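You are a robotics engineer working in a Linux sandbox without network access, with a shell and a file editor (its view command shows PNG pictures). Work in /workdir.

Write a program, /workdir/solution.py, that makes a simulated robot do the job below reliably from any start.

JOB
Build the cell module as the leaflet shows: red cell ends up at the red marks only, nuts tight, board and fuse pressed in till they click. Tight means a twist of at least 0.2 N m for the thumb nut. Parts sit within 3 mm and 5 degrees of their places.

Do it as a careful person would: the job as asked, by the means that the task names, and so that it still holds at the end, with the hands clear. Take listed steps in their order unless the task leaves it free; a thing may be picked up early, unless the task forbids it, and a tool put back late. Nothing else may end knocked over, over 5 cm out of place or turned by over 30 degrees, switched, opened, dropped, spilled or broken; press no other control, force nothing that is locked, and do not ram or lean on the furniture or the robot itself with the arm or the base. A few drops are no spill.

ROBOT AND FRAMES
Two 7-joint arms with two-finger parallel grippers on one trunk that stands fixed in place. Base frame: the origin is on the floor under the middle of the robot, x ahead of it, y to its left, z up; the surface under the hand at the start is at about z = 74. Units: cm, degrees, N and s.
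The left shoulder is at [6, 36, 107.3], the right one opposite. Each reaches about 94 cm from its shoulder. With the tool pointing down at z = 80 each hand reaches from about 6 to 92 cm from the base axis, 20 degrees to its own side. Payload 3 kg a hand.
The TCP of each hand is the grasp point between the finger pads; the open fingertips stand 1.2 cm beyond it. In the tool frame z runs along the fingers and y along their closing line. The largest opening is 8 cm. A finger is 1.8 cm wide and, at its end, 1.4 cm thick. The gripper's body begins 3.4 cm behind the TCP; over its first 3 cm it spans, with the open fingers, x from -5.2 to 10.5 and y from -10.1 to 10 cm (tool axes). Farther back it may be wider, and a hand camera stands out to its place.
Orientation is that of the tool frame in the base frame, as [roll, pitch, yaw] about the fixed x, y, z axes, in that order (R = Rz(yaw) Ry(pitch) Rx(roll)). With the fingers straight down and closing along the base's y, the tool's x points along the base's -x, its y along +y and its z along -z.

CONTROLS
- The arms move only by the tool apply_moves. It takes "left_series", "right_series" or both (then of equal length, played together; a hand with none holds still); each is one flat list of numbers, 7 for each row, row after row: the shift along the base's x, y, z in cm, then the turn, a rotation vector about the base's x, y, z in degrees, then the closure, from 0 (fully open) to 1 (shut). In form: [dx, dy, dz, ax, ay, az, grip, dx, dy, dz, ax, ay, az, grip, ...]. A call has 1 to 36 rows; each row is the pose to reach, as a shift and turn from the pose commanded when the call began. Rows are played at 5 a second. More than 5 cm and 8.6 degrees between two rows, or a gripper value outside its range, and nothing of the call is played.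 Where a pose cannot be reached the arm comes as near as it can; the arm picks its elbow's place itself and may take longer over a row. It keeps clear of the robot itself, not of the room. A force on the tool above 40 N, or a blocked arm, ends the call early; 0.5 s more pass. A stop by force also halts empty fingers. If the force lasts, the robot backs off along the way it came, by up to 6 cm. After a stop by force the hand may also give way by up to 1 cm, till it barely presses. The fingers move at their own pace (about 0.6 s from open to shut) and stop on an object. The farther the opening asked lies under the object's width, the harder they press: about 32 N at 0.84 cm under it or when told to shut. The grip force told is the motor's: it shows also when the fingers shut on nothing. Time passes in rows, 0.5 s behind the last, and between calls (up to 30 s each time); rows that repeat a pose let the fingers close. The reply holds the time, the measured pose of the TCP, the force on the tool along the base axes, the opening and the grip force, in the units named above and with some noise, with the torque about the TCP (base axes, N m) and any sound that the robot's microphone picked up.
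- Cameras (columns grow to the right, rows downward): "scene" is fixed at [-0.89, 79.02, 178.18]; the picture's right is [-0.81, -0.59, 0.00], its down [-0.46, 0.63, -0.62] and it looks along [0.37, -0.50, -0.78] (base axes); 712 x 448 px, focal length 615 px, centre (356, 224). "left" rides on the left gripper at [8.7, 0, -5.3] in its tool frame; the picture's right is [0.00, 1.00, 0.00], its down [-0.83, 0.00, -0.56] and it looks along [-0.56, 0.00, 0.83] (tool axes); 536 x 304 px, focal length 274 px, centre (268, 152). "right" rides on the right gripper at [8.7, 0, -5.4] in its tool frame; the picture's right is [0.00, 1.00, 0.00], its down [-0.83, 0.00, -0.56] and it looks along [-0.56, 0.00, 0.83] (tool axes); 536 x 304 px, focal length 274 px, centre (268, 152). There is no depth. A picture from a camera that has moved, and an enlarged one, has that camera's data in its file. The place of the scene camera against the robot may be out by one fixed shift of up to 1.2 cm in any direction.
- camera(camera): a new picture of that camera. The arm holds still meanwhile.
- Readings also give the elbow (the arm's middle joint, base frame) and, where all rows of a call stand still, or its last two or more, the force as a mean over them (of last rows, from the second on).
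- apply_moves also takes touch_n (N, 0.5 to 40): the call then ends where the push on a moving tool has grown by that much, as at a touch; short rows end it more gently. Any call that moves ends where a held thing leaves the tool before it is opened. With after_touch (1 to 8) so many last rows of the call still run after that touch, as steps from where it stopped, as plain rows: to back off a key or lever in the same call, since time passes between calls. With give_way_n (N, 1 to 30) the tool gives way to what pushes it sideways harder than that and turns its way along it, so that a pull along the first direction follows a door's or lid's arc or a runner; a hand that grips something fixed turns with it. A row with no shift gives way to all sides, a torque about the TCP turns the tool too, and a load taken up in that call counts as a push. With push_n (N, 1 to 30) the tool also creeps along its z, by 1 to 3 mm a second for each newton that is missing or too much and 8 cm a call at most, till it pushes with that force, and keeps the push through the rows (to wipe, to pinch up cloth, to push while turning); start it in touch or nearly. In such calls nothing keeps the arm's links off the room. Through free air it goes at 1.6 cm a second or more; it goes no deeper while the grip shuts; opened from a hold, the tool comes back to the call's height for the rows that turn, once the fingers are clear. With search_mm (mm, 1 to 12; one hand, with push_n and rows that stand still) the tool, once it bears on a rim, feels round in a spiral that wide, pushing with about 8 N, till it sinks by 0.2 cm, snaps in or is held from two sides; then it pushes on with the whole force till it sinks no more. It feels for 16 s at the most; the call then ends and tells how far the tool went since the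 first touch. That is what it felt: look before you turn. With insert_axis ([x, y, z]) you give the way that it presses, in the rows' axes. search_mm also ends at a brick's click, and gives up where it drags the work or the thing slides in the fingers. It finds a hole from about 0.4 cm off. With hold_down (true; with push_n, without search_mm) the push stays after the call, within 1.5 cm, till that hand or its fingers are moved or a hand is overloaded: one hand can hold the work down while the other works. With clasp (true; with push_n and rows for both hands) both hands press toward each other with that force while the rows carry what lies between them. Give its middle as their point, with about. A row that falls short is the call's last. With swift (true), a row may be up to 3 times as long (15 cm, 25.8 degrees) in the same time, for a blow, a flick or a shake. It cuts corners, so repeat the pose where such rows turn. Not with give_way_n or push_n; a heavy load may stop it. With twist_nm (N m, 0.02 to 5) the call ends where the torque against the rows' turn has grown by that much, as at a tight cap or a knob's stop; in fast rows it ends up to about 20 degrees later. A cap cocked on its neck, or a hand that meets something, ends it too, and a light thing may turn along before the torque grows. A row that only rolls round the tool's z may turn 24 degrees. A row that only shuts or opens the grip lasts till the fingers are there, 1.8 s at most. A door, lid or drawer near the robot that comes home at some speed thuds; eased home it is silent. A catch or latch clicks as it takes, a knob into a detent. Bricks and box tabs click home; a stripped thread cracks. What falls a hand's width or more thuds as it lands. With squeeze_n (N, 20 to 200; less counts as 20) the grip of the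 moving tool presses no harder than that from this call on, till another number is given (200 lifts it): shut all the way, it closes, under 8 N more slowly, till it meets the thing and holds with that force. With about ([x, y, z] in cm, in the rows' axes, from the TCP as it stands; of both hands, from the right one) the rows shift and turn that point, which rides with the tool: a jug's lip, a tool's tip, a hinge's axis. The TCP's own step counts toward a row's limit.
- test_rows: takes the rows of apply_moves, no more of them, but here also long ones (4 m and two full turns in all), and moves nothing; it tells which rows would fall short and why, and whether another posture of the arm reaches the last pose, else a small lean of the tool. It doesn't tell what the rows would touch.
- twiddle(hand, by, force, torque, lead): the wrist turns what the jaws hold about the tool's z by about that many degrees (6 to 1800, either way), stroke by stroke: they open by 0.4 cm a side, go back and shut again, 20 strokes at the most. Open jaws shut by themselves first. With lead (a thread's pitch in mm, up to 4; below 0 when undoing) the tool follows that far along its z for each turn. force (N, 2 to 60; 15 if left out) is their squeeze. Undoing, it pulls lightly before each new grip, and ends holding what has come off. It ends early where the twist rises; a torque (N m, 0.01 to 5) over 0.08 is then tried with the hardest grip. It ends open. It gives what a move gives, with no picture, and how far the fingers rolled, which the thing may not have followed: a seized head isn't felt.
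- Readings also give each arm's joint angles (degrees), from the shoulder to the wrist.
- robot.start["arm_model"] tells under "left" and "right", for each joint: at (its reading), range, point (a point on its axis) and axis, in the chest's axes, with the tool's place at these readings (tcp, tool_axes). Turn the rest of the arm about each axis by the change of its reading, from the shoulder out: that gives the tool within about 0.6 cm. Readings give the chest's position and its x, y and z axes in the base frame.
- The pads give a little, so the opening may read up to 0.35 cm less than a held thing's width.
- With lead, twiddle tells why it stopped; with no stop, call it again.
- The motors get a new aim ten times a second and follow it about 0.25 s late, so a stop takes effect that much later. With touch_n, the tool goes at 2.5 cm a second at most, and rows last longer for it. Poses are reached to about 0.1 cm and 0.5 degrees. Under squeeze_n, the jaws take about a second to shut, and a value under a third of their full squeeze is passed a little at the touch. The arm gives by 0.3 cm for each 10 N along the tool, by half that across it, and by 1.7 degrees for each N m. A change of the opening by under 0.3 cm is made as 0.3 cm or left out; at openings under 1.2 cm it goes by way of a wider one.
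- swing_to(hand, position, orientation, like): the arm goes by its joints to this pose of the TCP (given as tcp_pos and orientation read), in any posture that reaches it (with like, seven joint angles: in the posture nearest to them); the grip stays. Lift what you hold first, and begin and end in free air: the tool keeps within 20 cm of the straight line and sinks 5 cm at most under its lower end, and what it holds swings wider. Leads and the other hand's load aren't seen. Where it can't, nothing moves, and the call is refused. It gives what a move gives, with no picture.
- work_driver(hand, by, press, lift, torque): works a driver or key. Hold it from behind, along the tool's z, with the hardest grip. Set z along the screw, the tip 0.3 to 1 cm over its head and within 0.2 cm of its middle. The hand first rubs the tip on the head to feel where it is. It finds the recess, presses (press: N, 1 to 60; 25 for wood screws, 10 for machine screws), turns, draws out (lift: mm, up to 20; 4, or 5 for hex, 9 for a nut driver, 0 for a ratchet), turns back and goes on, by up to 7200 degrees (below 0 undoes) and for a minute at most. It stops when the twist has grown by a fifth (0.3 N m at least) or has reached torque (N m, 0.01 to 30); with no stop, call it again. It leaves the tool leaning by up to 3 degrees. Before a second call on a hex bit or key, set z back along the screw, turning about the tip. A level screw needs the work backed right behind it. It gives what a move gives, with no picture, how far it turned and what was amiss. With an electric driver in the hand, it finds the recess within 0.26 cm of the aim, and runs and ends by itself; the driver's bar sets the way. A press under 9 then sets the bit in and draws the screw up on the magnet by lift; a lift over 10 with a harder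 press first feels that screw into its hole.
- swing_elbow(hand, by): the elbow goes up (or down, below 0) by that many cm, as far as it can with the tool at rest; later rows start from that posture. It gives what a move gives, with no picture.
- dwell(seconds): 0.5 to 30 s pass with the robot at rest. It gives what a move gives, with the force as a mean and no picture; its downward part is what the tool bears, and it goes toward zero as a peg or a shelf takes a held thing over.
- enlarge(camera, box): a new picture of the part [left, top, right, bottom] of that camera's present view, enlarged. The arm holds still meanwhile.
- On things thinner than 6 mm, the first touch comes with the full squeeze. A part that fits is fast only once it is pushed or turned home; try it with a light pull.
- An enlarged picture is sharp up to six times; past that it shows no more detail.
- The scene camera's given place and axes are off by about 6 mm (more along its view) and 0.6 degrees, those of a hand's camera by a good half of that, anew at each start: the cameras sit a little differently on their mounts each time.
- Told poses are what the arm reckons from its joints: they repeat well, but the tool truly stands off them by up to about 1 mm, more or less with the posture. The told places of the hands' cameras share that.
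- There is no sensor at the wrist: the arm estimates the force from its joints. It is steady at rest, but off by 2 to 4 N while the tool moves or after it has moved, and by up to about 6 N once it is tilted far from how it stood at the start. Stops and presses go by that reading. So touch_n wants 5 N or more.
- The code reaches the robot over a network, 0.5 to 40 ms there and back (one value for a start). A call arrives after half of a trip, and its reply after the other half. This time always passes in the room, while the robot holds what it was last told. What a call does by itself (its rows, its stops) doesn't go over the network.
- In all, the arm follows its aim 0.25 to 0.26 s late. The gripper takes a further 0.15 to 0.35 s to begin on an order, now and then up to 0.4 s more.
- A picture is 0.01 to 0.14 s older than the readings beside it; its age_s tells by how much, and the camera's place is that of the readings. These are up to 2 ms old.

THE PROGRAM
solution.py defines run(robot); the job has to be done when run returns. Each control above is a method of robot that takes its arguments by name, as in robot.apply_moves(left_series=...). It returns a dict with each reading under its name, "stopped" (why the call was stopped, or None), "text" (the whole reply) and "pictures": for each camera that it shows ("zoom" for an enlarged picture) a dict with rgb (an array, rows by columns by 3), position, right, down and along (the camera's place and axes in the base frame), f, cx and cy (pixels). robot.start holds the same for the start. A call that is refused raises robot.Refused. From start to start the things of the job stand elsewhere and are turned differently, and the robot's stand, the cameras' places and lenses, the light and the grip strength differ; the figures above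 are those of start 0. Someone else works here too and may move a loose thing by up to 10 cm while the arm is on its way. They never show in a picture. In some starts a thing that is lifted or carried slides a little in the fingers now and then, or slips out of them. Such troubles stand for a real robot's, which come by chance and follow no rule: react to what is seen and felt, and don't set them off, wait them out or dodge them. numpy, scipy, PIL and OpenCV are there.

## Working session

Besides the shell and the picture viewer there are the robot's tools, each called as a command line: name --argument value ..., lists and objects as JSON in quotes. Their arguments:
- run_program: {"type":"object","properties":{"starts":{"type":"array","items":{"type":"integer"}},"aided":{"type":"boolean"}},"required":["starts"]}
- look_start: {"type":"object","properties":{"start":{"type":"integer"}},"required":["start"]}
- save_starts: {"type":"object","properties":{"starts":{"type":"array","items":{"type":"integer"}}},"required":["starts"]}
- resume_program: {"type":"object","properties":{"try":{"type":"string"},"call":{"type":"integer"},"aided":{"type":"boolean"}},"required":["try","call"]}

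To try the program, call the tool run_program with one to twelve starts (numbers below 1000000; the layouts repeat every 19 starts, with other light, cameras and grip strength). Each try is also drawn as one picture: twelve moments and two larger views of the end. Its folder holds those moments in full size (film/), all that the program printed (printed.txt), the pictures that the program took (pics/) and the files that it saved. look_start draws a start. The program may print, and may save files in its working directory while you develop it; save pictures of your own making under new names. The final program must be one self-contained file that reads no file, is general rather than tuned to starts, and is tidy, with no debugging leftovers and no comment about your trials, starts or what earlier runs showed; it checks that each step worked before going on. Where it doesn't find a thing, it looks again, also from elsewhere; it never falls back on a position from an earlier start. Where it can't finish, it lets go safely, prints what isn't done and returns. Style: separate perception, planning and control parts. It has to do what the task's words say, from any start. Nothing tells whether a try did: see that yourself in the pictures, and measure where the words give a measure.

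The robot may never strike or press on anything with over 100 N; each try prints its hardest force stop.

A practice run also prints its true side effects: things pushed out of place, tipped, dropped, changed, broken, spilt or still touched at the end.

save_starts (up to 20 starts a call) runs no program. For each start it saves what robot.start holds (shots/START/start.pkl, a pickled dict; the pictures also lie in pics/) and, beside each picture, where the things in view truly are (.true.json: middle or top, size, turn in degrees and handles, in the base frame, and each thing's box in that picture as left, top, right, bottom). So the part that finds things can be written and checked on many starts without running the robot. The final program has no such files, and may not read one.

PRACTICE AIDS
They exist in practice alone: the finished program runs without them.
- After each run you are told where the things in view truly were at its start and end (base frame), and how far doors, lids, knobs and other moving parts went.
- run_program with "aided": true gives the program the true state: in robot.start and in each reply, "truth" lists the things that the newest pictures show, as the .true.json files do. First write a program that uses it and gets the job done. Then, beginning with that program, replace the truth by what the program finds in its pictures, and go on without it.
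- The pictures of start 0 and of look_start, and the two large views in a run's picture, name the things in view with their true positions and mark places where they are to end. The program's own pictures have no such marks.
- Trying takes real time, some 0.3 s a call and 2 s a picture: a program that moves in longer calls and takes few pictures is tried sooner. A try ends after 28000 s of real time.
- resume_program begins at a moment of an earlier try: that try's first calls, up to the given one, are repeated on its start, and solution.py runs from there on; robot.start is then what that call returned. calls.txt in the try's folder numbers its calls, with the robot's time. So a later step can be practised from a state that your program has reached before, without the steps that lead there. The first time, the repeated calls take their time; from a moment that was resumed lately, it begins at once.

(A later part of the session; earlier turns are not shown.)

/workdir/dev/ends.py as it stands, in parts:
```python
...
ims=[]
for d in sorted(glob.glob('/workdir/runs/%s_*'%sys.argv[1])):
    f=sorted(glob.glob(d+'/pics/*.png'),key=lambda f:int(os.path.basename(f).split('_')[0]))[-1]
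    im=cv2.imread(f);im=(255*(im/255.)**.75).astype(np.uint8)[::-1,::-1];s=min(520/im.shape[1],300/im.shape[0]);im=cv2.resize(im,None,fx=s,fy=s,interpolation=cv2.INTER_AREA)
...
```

```bash
cd /workdir && cat src/70_job.py | sed -n 1,420p
```

```text
# ======================================================================================
# The job
# ======================================================================================

MOST_SETBACKS = 8
NUDGES = (0.0, -4.0, 2.0)  # how far ahead the views of the table are shifted when it is searched again
RUN_DOWN = 1980  # the turn that takes a nut most of the way down its stud
NUT_OPENING = WIDTHS[NUT] + 1.0
TIGHT = 0.2  # N m
MOST_STROKES, STRONG_GRIP = 36, 29.0
CLICK_FORCES = (18.0, 24.0, 30.0)
PADS = Shape(pad_prisms(), spacing=0.08)


class Job:
    def __init__(self, robot):
        self.scene = Scene()
        self.arms = [Arm(robot, side, self.scene) for side in ("left", "right")]
        self.seats, self.failed, self.just_seen, self.just_surveyed = [], [], [], False

    def use(self, arm):
        """Gets the other arm out of the way, and this one into a good posture."""
        for one in self.arms:
            if not one.parked and (one is not arm or one.is_twisted()):
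                one.park()
        return arm

    def planner(self):
        return Planner(self.scene, self.arms, self.failed)

    # Looking

    def visits(self, arm, poses):
        """Takes the arm to each of the poses in turn, but for those that it cannot go to."""
        for pose in poses:
            clear = clearance(self.scene, hand_at(pose, 8.0), most=1.0) >= 1.0 and arm.reach.strain(pose) < np.inf
            route = clear and self.use(arm).way_to(pose, arm.opening if arm.load else 8.0)
            if route:
                arm.travel(pose, 8.0, route)
                yield True

    def view_from(self, arm, poses, points=None, most=None):
        return [arm.look(points) for _ in itertools.islice(self.visits(arm, poses), most)]

    def check_surroundings(self, arm, middle, radius):
        """Makes sure that nothing has come near a point since the table was last searched."""
        strange = 0.0 if self.just_surveyed else self.scene.strange_area(arm.look(), middle, radius)
        print("  strange %.1f" % strange, end="")  #D
        if strange > 2.0:
            raise Lost("a thing that was moved")

    def overview(self, nudge):
        """Pictures of the whole table from above."""
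        (near, right), (_, left) = self.scene.low, self.scene.high
        pictures = []
        for arm, end in zip(self.arms, (left, right)):
            middle = (left + right) / 2
            spots = [(12, 0.2, 24), (12, 0.62, 24), (25, 0.62, 16)]
            poses = [view_pose(np.array([near + x + nudge + 47 * np.tan(np.radians(34 - lean)), middle + part * (end - middle), TABLE_Z]),
                               47 / np.cos(np.radians(34 - lean)), 0.0, lean) for x, part, lean in spots]
            pictures += self.view_from(arm, poses)
        return pictures

    def calibrate(self, arm):
        """Finds how the hand camera truly sits, from its own fingers and from the base while the wrist turns over it."""
        base, pictures, gauges = self.scene.base, [], []
        inward = unit((arm.reach.shoulder - base.position) * [1, 1, 0])
        spots = [base.position + 17.0 * UP + back * inward for back in range(0, 25, 4)]
        spot = next((spot for spot in spots if arm.reach.strain(tool_pose(spot)) < 1.0), spots[-1])
        easy = -arm.reach.roll(tool_pose(spot))
        for spin in (-100, 0, 100):
            for picture in self.view_from(arm, [tool_pose(spot, easy + spin)], outline(base)):
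                pictures.append(picture)
                gauges.append((arm.look(), Body(PADS, arm.pose)))
                gauges[-1][0].riders.clear()
        share = self.scene.fit_mount(arm.mount, pictures, gauges)
        print("calibrated", arm.side, len(pictures), "%.2f" % share, np.array([agreement([p], [b]) for p, b in gauges]), offset_from(np.eye(4), arm.mount.pose), base.position, np.array([yaw_of(base.pose), tilt_of(base.pose)]))  #D
        if len(pictures) < 2 or share < 0.65:
            raise Lost("the base")

    def get_to_know(self, nudge):
        """Finds the table, and on it the base, calibrates the hand cameras and finds everything else."""
        first = []
        for arm in self.arms:
            arm.parked = True
        for arm in self.arms:
            arm.travel(view_pose(np.array([52.0, 0.7 * arm.reach.shoulder[1], TABLE_Z]), 54.0, 0.0, 22.0), 8.0)
            first.append(arm.look())
        self.scene.set_table(*Finder(first).find_table())
        pictures = self.overview(nudge)
        self.scene.read_frame(pictures)
        for arm in self.arms[::-1]:
            self.calibrate(arm)
        self.scene.read(pictures)
        self.seats = assembly_order(self.scene.base, self.arms[0].reach.shoulder)

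    def survey(self, nudge):
        self.scene.read(self.overview(nudge))
        self.just_seen, self.just_surveyed = [], True

    def find_again(self, arm, thing, pick):
        """Takes a close look at a loose thing and its surroundings; at one that has fallen, from more sides."""
        yaw, outward = swing_and_yaw(pick)[1], heading(thing.position - arm.reach.shoulder)
        others = [view_pose(thing.position, away, yaw + spin, 8.0) for away in (22.0, 32.0) for spin in (0, 45, -45, 90, -90)]
        from_afar = [view_pose(thing.position, away, outward + spin, -15.0) for away in (24.0, 32.0) for spin in (-20, 20)]
        all_round = [view_pose(thing.position, away, yaw + spin, lean) for away in (20.0, 30.0, 42.0)
                     for lean in (20.0, 0.0, 40.0, -20.0) for spin in sorted(range(-150, 181, 30), key=abs)]
        poses = [above(tool_pose(pick[:3, 3], yaw), 8.0), *others, *from_afar, *all_round]
        arm = next((one for one in sorted(self.arms, key=lambda one: one is not arm) if any(self.visits(one, poses))), None)
        if not arm:
            raise Lost(f"a view of the {thing.kind.name}")
        self.check_surroundings(arm, thing.position, 40.0)
        pictures = [arm.look(outline(thing), margin=1.0)]
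        if is_lying(thing) or thing.astray:
            poses = [view_pose(thing.position, 24.0, yaw + spin, lean) for spin, lean in ((-20, -8.0), (20, 32.0))]
            pictures += self.view_from(arm, poses + from_afar[::-1] + all_round[::-7], outline(thing), most=2)
        before = thing.pose  #D
        share = fit(pictures, {thing: resting_doubt(thing, 0.4)}, self.scene.things(), reach=0.6, rounds=8)
        finder = self.scene.finder(pictures, thing)
        found = finder.best_near(thing, 1.0, 15.0) if share < 0.6 and len(pictures) > 1 else finder.best_flip(thing, 1.02)
        thing.pose = found.pose
        keep_on_table(thing)
        print("  look", thing.kind.name, len(pictures), "share %.2f" % share, thing.position - before[:3, 3], thing.position, "%.0f" % tilt_of(thing.pose), np.array(finder.ratios))  #D
        if found is not thing and len(pictures) == 1:
            thing.astray = True
        elif max(share, agreement(pictures, [thing], self.scene.things())) > 0.35:
            self.just_seen.append(thing)
        else:
            raise Lost(f"the {thing.kind.name}")

    def check_hold(self, arm):
        """Measures how the load sits in the fingers, between which it may have slid or swung. Tells whether that worked."""
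        load = arm.load
        for widely, margin, enough in ((False, 0.5, 0.55), (True, 2.0, 0.42)):
            picture = arm.look(outline(load), margin)
            picture.riders.pop()
            share = self.scene.fit_held(picture, load, arm.pose, widely)
            print("  hold %.2f" % share, (inverse(arm.pose) @ load.pose)[:3, 3] - arm.hold[:3, 3], rotation_between(arm.hold, inverse(arm.pose) @ load.pose))  #D
            if share > enough:
                arm.hold = inverse(arm.pose) @ load.pose
                return True
            load.pose = arm.pose @ arm.hold
        return False

    def check_place(self, holder, pictures):
        """Measures where the module, the clamp bar on it or the fuse stand is."""
        scene, target, parts = self.scene, holder, [holder]
        if holder is scene.base:
            target, parts = Thing(scene.module_kind(vague=[CELL]), holder.pose), [holder, *scene.mounted]
        spreads = doubt(holder.pose, [0.2, 0.2, 0.04, 0.05, 0.05, 0.5])
        before = holder.pose  #D
        share = fit(pictures, {target: spreads}, scene.things(*parts), reach=0.4, rounds=8)
        print("  place", holder.kind.name, len(pictures), "%.2f" % share, offset_from(before, target.pose))  #D
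        if share < 0.45:
            raise Lost(f"the {holder.kind.name}")
        holder.pose = target.pose
        if holder is not scene.stand:
            scene.keep_together(holder)

    def side_views(self, arm=None):
        """Two pictures of the module from its long side that faces the robot."""
        base = self.scene.base
        arm = arm or min(self.arms, key=lambda one: length(one.reach.shoulder - base.position))
        across = wrap(2 * heading(base.pose[:3, 1])) / 2
        poses = [view_pose(base.position + 6 * UP, 24.0, across + spin, 8.0) for spin in (-25, 25, 0, -50, 50)]
        return self.view_from(arm, poses, outline(base), most=2)

    def inspect(self, thing, pictures):
        """Measures how a mounted part sits. Tells whether it is in its seat, else takes it for loose."""
        scene, spreads = self.scene, {}
        if len(pictures) > 1:
            spreads = {part: doubt(part.pose, [0.1, 0.1, 0.05, 0.3, 0.3, 0.5])
                       for part in [scene.base, *scene.mounted] if part.kind is not CELL}
        spreads[thing] = doubt(thing.pose, [0.15, 0.15, 0.1 + thing.seat.catch / 3, 1.0, 1.0, 1.0])
        fit(pictures, spreads, scene.things(), reach=0.4, rounds=8)
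        share, (distance, angle) = agreement(pictures, [thing], scene.things()), thing.seat.errors(scene, thing)
        print("  inspect", len(pictures), "%.2f" % share, thing.kind.name, offset_from(thing.seat.pose(scene), thing.pose))  #D
        if share < 0.3 or distance > 0.3 or angle > 4.0:
            scene.unmount(thing)
        scene.note_places()
        return thing in scene.mounted

    def confirm(self, thing, pictures):
        if not self.inspect(thing, pictures):
            raise Lost(f"the {thing.kind.name}, which is not in its seat")

    # Moving things

    def first_feasible(self, choices):
        """The best move that its arm can follow, from the first list that has one; or None."""
        for moves in choices:
            moves = sorted(moves, key=lambda move: move.cost)
            for move in moves[:3] + moves[3:60:6]:
                first, *others = move.stations()
                if self.use(move.arm).way_to(first, move.opening(), then=others):
                    return move
                self.failed.append(move)
        return None

    def still_holds(self, move):
        """Looks closely at the thing of a move, and tells whether the move suits what is seen."""
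        thing, before = move.thing, move.thing.pose
        if move.arm.load or thing in self.just_seen:
            return True
        self.find_again(move.arm, thing, move.pick)
        return (isinstance(move, Move) and length(rotation_between(before, thing.pose)) < 20 and move.grip.suits(thing)
                and clearance(self.scene, hand_at(move.grip.on(thing.pose), move.opening()), thing) > 0)

    def shove(self, move):
        """Pushes a thing along gently."""
        arm = move.arm
        arm.travel(above(move.pick, move.fingers), move.fingers)
        arm.descend(raised(move.pick, 3.0))
        if not arm.creep(move.pick, 0.35):
            arm.creep(move.place, 0.35, TOUCH + 2)
            arm.follow([shift(*0.4 * unit(move.pick[:3, 3] - move.place[:3, 3])) @ arm.pose])
        print("  shoved", move.fingers, move.pick[:3, 3], move.place[:3, 3], arm.pose[:3, 3])  #D
        raise Lost(f"the {move.thing.kind.name}, which had to be pushed free")

    def take(self, move):
        arm, thing, grip = move.arm, move.thing, move.grip
        pick = grip.on(thing.pose)
        hand = hand_at(pick, grip.opening())
        arm.travel(above(pick, grip.opening()), grip.opening())
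        arm.descend(raised(pick, outline(thing)[:, 2].max() + 0.5 - lowest(hand)))
        if arm.creep(pick, 0.35) and arm.pose[2, 3] - pick[2, 3] > 0.25:
            self.scene.cramped.append(thing.position)
            raise Lost(f"the room round the {thing.kind.name}")
        arm.set_opening(0.0)
        print("  gripped", arm.side, arm.opening, np.round(grip[0], 1), grip[1], np.round(np.array(grip[2:], float), 1), (arm.pose[:3, 3] - pick[:3, 3]))  #D
        if not grip.is_met_by(arm.opening):
            arm.set_opening(grip.opening())
            raise Lost(f"the {thing.kind.name}")
        arm.load, arm.grip, arm.hold = thing, grip, held_pose(thing, grip, arm.pose)
        self.scene.loose.remove(thing)
        arm.follow([raised(arm.pose, 1.5)])

    def let_go(self, arm):
        """Opens the fingers as far as there is room, and lifts the hand."""
        arm.load = None
        wider = [min(8.0, arm.grip.width + more) for more in (2.0, 1.0)]
        arm.set_opening(next((opening for opening in wider if clearance(self.scene, hand_at(arm.pose, opening)) > 0.3
                              and lowest(hand_at(arm.pose, opening)) > TABLE_Z + 0.05), arm.grip.width + RELEASE))
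        arm.follow([raised(arm.pose, 1.5), above(arm.pose, arm.opening)])

    def hover(self, arm, place):
        """Takes the load over its place, or a little beside that if it stands out better there."""
        pose = above(place, arm.opening, arm.carried())
        if not any(self.visits(arm, before_plain_ground(self.scene, pose, arm.carried()))):
            arm.travel(pose)

    def put_down(self, arm, goal, near):
        """Sets the load down on a free spot of the table."""
        def place(height=0.0):
            return off_table(raised(tool_for(arm.load.kind, goal, arm.hold, near), height), arm.grip.width)

        thing = arm.load
        self.scene.shunned.append(goal[:2, 3])
        self.hover(arm, place())
        seen = self.check_hold(arm)
        if seen:
            self.check_surroundings(arm, goal[:3, 3], length(thing.shape.high[:2]) + 8.0)
        arm.descend(place(1.0 if seen else 4.0))
        arm.creep(place(-0.1), 0.12)
        print("  put down", bool(arm.reply["stopped"]), arm.pose[2, 3] - place()[2, 3])  #D
        self.let_go(arm)
        thing.pose, thing.astray = goal, not seen
        self.scene.loose.append(thing)
        self.scene.shunned.pop()

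    def lower_as_it_is(self, arm):
        """Lowers the load, however it is turned, onto the first free spot of the table that the hand can get over."""
        over = above(arm.pose, arm.opening, arm.carried())
        spots = self.planner().free_spots(arm.load, 4.0, 20)
        if not any(self.visits(arm, [shift(*(spot - arm.load.position[:2])) @ over for spot in spots])):
            raise Lost(f"a free spot for the {arm.load.kind.name}")
        arm.creep(raised(arm.pose, TABLE_Z - lowest(arm.load)), 0.3)
        self.let_go(arm)

    def set_aside(self, arm):
        """Gets rid of a load gently."""
        planner = self.planner()
        move = self.first_feasible(planner.clearing([arm.load], planner.held()))
        return self.deliver(move) if move else self.lower_as_it_is(arm)

    def hand_over(self, giver, place, pick):
        """Holds the load out, and has the other hand take it from its other side."""
        taker, thing = pick.arm, giver.load
        giver.travel(place)
        self.check_hold(giver)
        pose = thing.pose @ inverse(pick.hold)
        taker.travel(pose @ shift(z=-10.0), pick.grip.width + HANDING_ROOM)
        if not taker.creep(pose, 0.4):
            taker.set_opening(0.0)
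        print("  taken over", taker.opening, pick.grip.width, taker.reply["left_wrist_force"], taker.reply["right_wrist_force"])  #D
        leaving = giver if pick.grip.is_met_by(taker.opening) else taker
        if leaving is giver:
            giver.load, thing.astray = None, True
            taker.load, taker.grip, taker.hold = thing, pick.grip, pick.hold
        leaving.set_opening(leaving.opening + HANDING_ROOM)
        leaving.follow([leaving.pose @ shift(z=-10.0)])
        leaving.park()
        if leaving is taker:
            raise Lost(f"the {thing.kind.name} in the other hand")
        taker.travel(above(tool_pose(taker.pose[:3, 3], -taker.reach.roll(tool_pose(taker.pose[:3, 3]))), taker.opening, taker.carried()))

    def line_up(self, arm, seat, near):
        """Brings the load just over its seat, by close looks at both. Gives the hand's pose with the load home."""
        def place():
            return tool_for(seat.kind, seat.pose(self.scene), arm.hold, near)

        holder = seat.holder(self.scene)
        if seat.kind is CELL:
            self.hover(arm, place())
            self.check_place(holder, [arm.look(outline(holder))])
        else:
            over = raised(above(place(), arm.opening, arm.carried()), 3.0)
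            across = holder.pose[:3, 1] * (12.0 if seat.support is BASE else 6.0)
            poses = [shift(*part * across) @ over for part in (-1, 1, -0.5, 0.5)] + [over, raised(over, -3.0)]
            self.check_place(holder, self.view_from(arm, poses, outline(holder), most=2))
            self.hover(arm, place())
        if not self.check_hold(arm):
            raise Lost(f"the {seat.kind.name} in the fingers")
        if clearance(self.scene, hand_at(place(), arm.opening)) < -0.1:
            raise Lost(f"the room for the fingers, in which the {seat.kind.name} has slid")
        arm.descend(raised(place(), seat.entry + 0.6))
        if seat.kind is CELL:
            spot = seat.pose(self.scene)[:3, 3]
            self.check_place(holder, [arm.look(spot + list(itertools.product((-5, 5), (-5, 5), (-3,))))])
        arm.follow([raised(place(), seat.entry + 0.3)])
        return place()

    def lower_in(self, arm, seat, home):
        """Lowers the load into its seat, and feels for the way in if it bears on a rim."""
        def height():
            return arm.pose[2, 3] - home[2, 3] - seat.catch

        arm.clicked = False
        if not arm.creep(raised(home, seat.entry - 0.3), 0.1):
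            arm.creep(raised(home, -0.2), 0.15)
        print("  seat", bool(arm.reply["stopped"]), "%.2f" % (arm.pose[2, 3] - home[2, 3]), arm.reply[arm.side + "_wrist_force"], arm.pose[:2, 3] - home[:2, 3])  #D
        if height() > 0.4:
            arm.push([10.0], search_mm=3.0)
            print("  felt", "%.2f" % (arm.pose[2, 3] - home[2, 3]), arm.reply[arm.side + "_wrist_force"], arm.pose[:2, 3] - home[:2, 3])  #D
        if not arm.clicked and (abs(height()) > 0.4 or length(arm.pose[:2, 3] - home[:2, 3]) > 0.55):
            raise Lost(f"the seat of the {seat.name}")

    def run_down(self, arm, seat):
        """Takes a fresh, centred grip on the nut that rests on its stud, and turns it most of the way down."""
        arm.load = None
        arm.set_opening(NUT_OPENING)
        resting = raised(seat.pose(self.scene), seat.catch)
        arm.follow([tool_pose(apply(resting, NUT_GRIP), swing_and_yaw(arm.pose)[1])])
        arm.screw(RUN_DOWN)

    def deliver(self, move):
        arm, thing, seat = move.arm, move.thing, move.seat
        if isinstance(move.goal, Pick):
            return self.hand_over(arm, move.place, move.goal)
        if not seat:
            return self.put_down(arm, move.goal, move.place)
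        self.lower_in(arm, seat, self.line_up(arm, seat, move.place))
        if seat.kind is NUT:
            self.run_down(arm, seat)
        elif seat.catch:
            arm.push(CLICK_FORCES)
            thing.fast = arm.clicked
        self.let_go(arm)
        if seat is IN_STAND:
            thing.pose = seat.pose(self.scene)
            self.scene.loose.append(thing)
            return
        self.scene.mount(thing, seat)
        if not thing.fast:
            self.confirm(thing, [arm.look(outline(thing))] if seat.kind is CELL else self.side_views(arm))

    def advance(self, seat):
        """Makes one move toward filling the seat."""
        move = self.first_feasible(self.planner().choices(seat))
        if not move:
            raise Lost(f"a way to take the {seat.kind.name}")
        self.failed.append(move)
        if self.still_holds(move):
            self.use(move.arm)
            if isinstance(move, Shove):
                self.shove(move)
            if not move.arm.load:
                self.take(move)
            self.deliver(move)
            self.just_seen, self.just_surveyed = [], False
        self.failed.pop()

    # Making things fast

    def reach_for(self, thing, opening):
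        """Brings a hand to a mounted part, with room for its wrist to turn either way. Gives the arm."""
        picks = self.planner().picks(thing, fastening_grips(thing))
        for _, arm, grip, pose, _ in sorted(picks, key=lambda pick: pick.cost + abs(pick.arm.reach.roll(pick.pose)) / 60)[:6]:
            if self.use(arm).way_to(above(pose, 8.0), 8.0, then=[pose]):
                self.check_place(self.scene.mounted_of(BAR)[0], self.side_views(arm))
                arm.travel(above(grip.on(thing.pose), opening), opening)
                arm.descend(grip.on(thing.pose))
                return arm
        raise Lost(f"a way to the {thing.seat.name}")

    def tighten(self, nut):
        """Turns a nut on until it withstands the twist that counts as tight, and then gives it some more.
        A weak grip slips soon after that twist; then the bar is pressed down, so that the nut turns further."""
        nut.pose = raised(nut.pose, nut.seat.pose(self.scene)[2, 3] - nut.position[2])
        self.scene.note_places()
        arm = self.reach_for(nut, NUT_OPENING)
        middle, firm = arm.pose, 0
        for _ in range(MOST_STROKES):
            force, resisted = arm.wring(middle, 80, twist_nm=0.9 * TIGHT)
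            firm += resisted
            if firm == 2:
                if force < STRONG_GRIP:
                    arm.wring(middle, 80, push_n=15.0)
```

```bash
cd /workdir && ls runs/086_start1014 && ls runs/086_start1014/pics | wc -l && cat runs/086_start1014/printed.txt && head -c 1500 runs/086_start1014/calls.txt && sed -n 420,600p src/70_job.py
```

```text
calls.txt
film
film.png
pics
printed.txt
solution.py
334
Looking again for the cell, which slipped out of the fingers.
The module is built.
1 0.0 s test_rows
2 1.9 s apply_moves
3 1.9 s camera
4 2.0 s test_rows
5 4.3 s apply_moves
6 4.3 s camera
7 4.4 s test_rows
8 7.1 s apply_moves
9 8.1 s swing_to
10 8.1 s test_rows
11 10.2 s apply_moves
12 10.2 s camera
13 10.2 s test_rows
14 12.5 s apply_moves
15 12.5 s camera
16 12.6 s test_rows
17 14.5 s apply_moves
18 14.5 s camera
19 14.5 s test_rows
20 16.8 s apply_moves
21 17.6 s swing_to
22 17.6 s test_rows
23 21.1 s apply_moves
24 21.1 s camera
25 21.1 s test_rows
26 23.4 s apply_moves
27 23.5 s camera
28 23.5 s test_rows
29 25.4 s apply_moves
30 25.4 s camera
31 31.4 s test_rows
32 34.5 s apply_moves
33 34.5 s enlarge
34 34.5 s camera
35 34.5 s test_rows
36 38.2 s apply_moves
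37 38.2 s enlarge
38 38.2 s camera
39 38.3 s test_rows
40 42.0 s apply_moves
41 42.0 s enlarge
42 42.0 s camera
43 44.9 s test_rows
44 50.0 s apply_moves
45 51.1 s apply_moves
46 52.0 s swing_to
47 53.3 s swing_to
48 53.3 s test_rows
49 58.2 s apply_moves
50 59.5 s apply_moves
51 59.5 s enlarge
52 59.6 s camera
53 59.6 s test_rows
54 63.3 s apply_moves
55 63.3 s enlarge
56 63.3 s camera
57 63.3 s test_rows
58 67.0 s apply_moves
59 67.0 s enlarge
60 67.0 s camera
61 87.3 s test_rows
62 87.4 s test_rows
63 91.3 s apply_moves
64 91.3 s camera
65 91.3 s enlarge
66 91.7 s test_rows
67 93.3 s apply_moves
68 95.8 s apply_moves
69 97.5 s apply_moves
70 99.0 s apply_moves
71 100.3 s apply_moves
72 100.3 s test_rows
73 107.2 s apply_moves
74 107.2 s enlarge
75 107.3 s enlarge
76 108.4 s apply_moves
77 112                    arm.wring(middle, 80, push_n=15.0)
                for _ in range(2):
                    arm.wring(middle, 40, twist_nm=2 * TIGHT)
                return arm.withdraw()
        raise Lost(f"the {nut.seat.name}, which does not get tight")

    def press(self, thing):
        """Presses a part that has not clicked yet home with the shut fingers."""
        arm = self.reach_for(thing, 0.0)
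        arm.clicked = False
        arm.creep(raised(arm.pose, -1.0), 0.15)
        arm.push(CLICK_FORCES)
        arm.withdraw()
        thing.fast = arm.clicked
        if not thing.fast:
            raise Lost(f"the {thing.seat.name}, which does not click")

    def fasten(self, seat):
        """Makes the parts of the seat's step fast. Each nut lifts the bar's other end, so they are tightened in turn."""
        parts = self.scene.mounted_of(seat.kind)
        if seat.kind is not NUT:
            return self.press(*parts)
        for nut in (parts[1], parts[0], parts[1]):
            self.tighten(nut)
        for nut in parts:
            nut.fast = True

    # The whole

    def recover(self, setbacks):
        """Lifts the hands clear and empties them, lets things come to rest and looks at the whole table anew."""
        for arm in self.arms:
            arm.withdraw()
        for arm in self.arms:
            if setbacks % (5 if arm.load else 3) == 0:
                arm.park()
            if arm.load:
                self.set_aside(arm)
        self.arms[0].call("dwell", seconds=2.0)
        self.survey(NUDGES[(setbacks - 1) % len(NUDGES)])
        for seat in self.scene.empty(self.seats):
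            for thing in [thing for thing in self.scene.loose if thing.kind is seat.kind and seat.is_open(self.scene)]:
                if np.less(seat.errors(self.scene, thing), (0.6, 10.0)).all():
                    self.scene.loose.remove(thing)
                    self.scene.mount(thing, seat)
                    self.inspect(thing, self.side_views())
        for thing in self.scene.lying_on_top():
            self.confirm(thing, self.side_views())

    def work_left(self):
        return unfinished(self.scene, self.seats)

    def build(self):
        """Works through the seats in their order, and gives up after too many setbacks or steps without progress."""
        setbacks, steps, in_doubt = 0, 0, False
        while (not self.seats or self.work_left()) and setbacks < MOST_SETBACKS and steps < 5 * MOST_SETBACKS:
            before, steps = self.work_left(), steps + 1
            try:
                if not self.seats:
                    self.get_to_know(NUDGES[setbacks % len(NUDGES)])
                elif in_doubt:
                    self.recover(setbacks)
                elif self.scene.empty(before[:1]):
                    self.advance(before[0])
                else:
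                    self.fasten(before[0])
                in_doubt = False
            except Lost as lost:
                print(f"Looking again for {lost}.")
                setbacks, in_doubt = setbacks + 1, True
            if not in_doubt and (not before or len(self.work_left()) < len(before)):
                setbacks, steps = 0, 0

    def review(self):
        """Takes a last look at the parts on the clamp bar."""
        pictures = self.side_views()
        for thing in [thing for thing in self.scene.mounted if thing.seat.support is BAR]:
            self.inspect(thing, pictures)

    def leave(self):
        """Empties the hands and takes them clear of everything."""
        emptying = (self.set_aside, self.lower_as_it_is)
        for step, arm in itertools.product((Arm.withdraw, *emptying, Arm.park), self.arms):
            try:
                if arm.load or step not in emptying:
                    step(arm)
            except Exception as error:  # the other steps have to be tried all the same
                print(f"While clearing up: {error!r}")


def run(robot):
    job = Job(robot)
    try:
        job.build()
        if job.seats and not job.work_left():
            job.review()
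    except Exception as error:  # whatever it is, the hands have to be emptied and taken clear
        print(f"Stopped early: {error!r}")
    job.leave()
    left = [seat.name for seat in job.work_left()] if job.seats else ["everything"]
    print(f"Not done: {', '.join(left)}." if left else "The module is built.")
```

```bash
cd /workdir && awk 'length>140{print FILENAME": "FNR": "length}' solution.py; awk 'length>130' solution.py | wc -l; awk 'length>120' solution.py | wc -l; nproc; df -h /workdir | tail -1
```

```text
solution.py: 1691: 146
12
60
2
/dev/vda        252G   18G   64G  22% /
```

```bash
cd /workdir && python3 dev/polar.py 086 2 && cp v/a.png v/b.png && python3 dev/polar.py 086 -1
```

```text
(no output)
```

View /workdir/v/a.png

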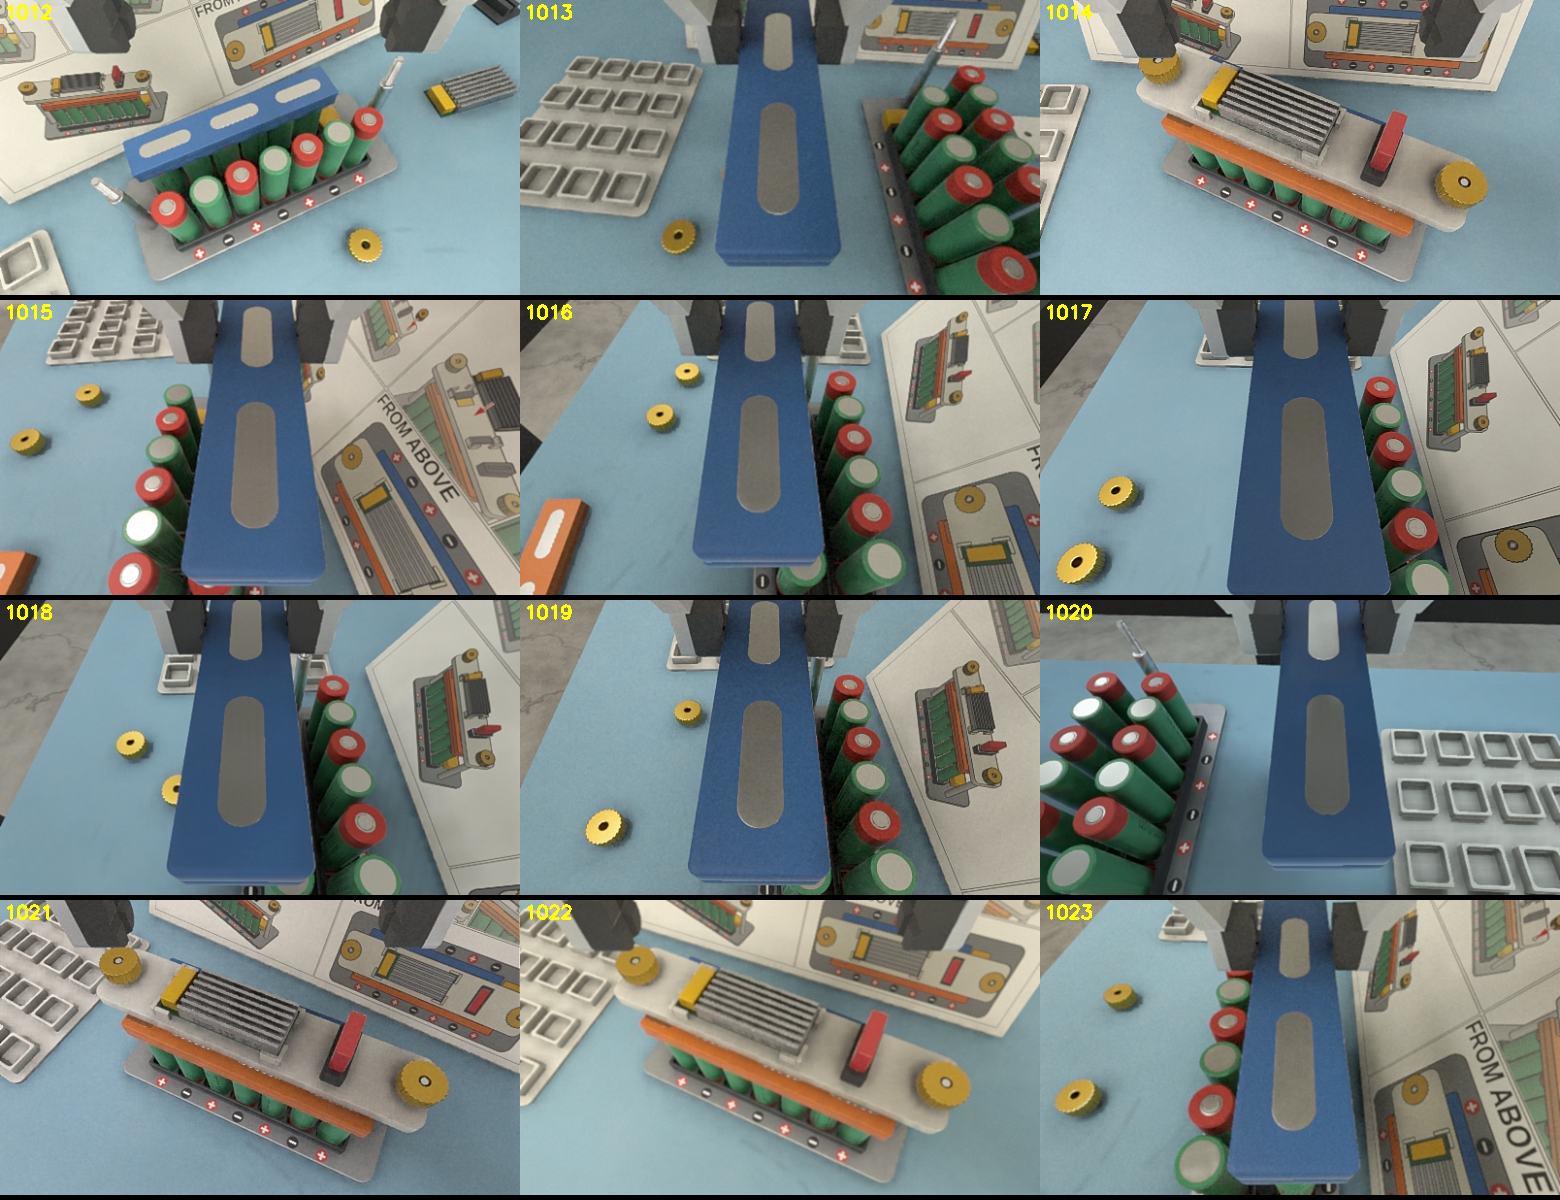

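```bash
cd /workdir && cat > dev/polar.py <<'EOF'
import sys,glob,cv2,numpy as np,os,json
ims=[]
for d in sorted(glob.glob('/workdir/runs/%s_*'%sys.argv[1])):
    fs=[f for f in sorted(glob.glob(d+'/pics/*.png'),key=lambda f:int(os.path.basename(f).split('_')[0])) if 'zoom' in f]
    best=(0,fs[-1])
    for k,f in enumerate(fs):
        if k<60: continue
        im=cv2.imread(f).astype(float)+14;h,w=im.shape[:2]
        b,g,r=np.log(im).transpose(2,0,1)
        red=((r-g>.7)&(r-b>.7)&(abs(g-b)<.25)).astype(np.uint8);green=((g-r>.35)&(g-b>.15))
        n,_,st,_=cv2.connectedComponentsWithStats(red)
        a=st[1:,4]; big=a[(a>h*w*.0012)&(a<h*w*.03)]
        s=min(len(big),7)+min(green.mean(),.08)*5+k*1e-3
        if green.mean()>.03 and s>best[0]: best=(s,f)
    im=cv2.imread(best[1]);im=(255*(im/255.)**.75).astype(np.uint8)[::-1,::-1];s=min(520/im.shape[1],300/im.shape[0]);im=cv2.resize(im,None,fx=s,fy=s,interpolation=cv2.INTER_AREA)
    c=np.zeros((300,520,3),np.uint8);c[:im.shape[0],:im.shape[1]]=im;cv2.putText(c,d.split('start')[1],(4,18),0,.6,(0,255,255),2);ims.append(c)
while len(ims)%3: ims.append(ims[0]*0)
cv2.imwrite('/workdir/v/a.png',np.vstack([np.hstack(ims[i:i+3]) for i in range(0,len(ims),3)]))
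EOF
python3 dev/polar.py 086
```

```text
(no output)
```

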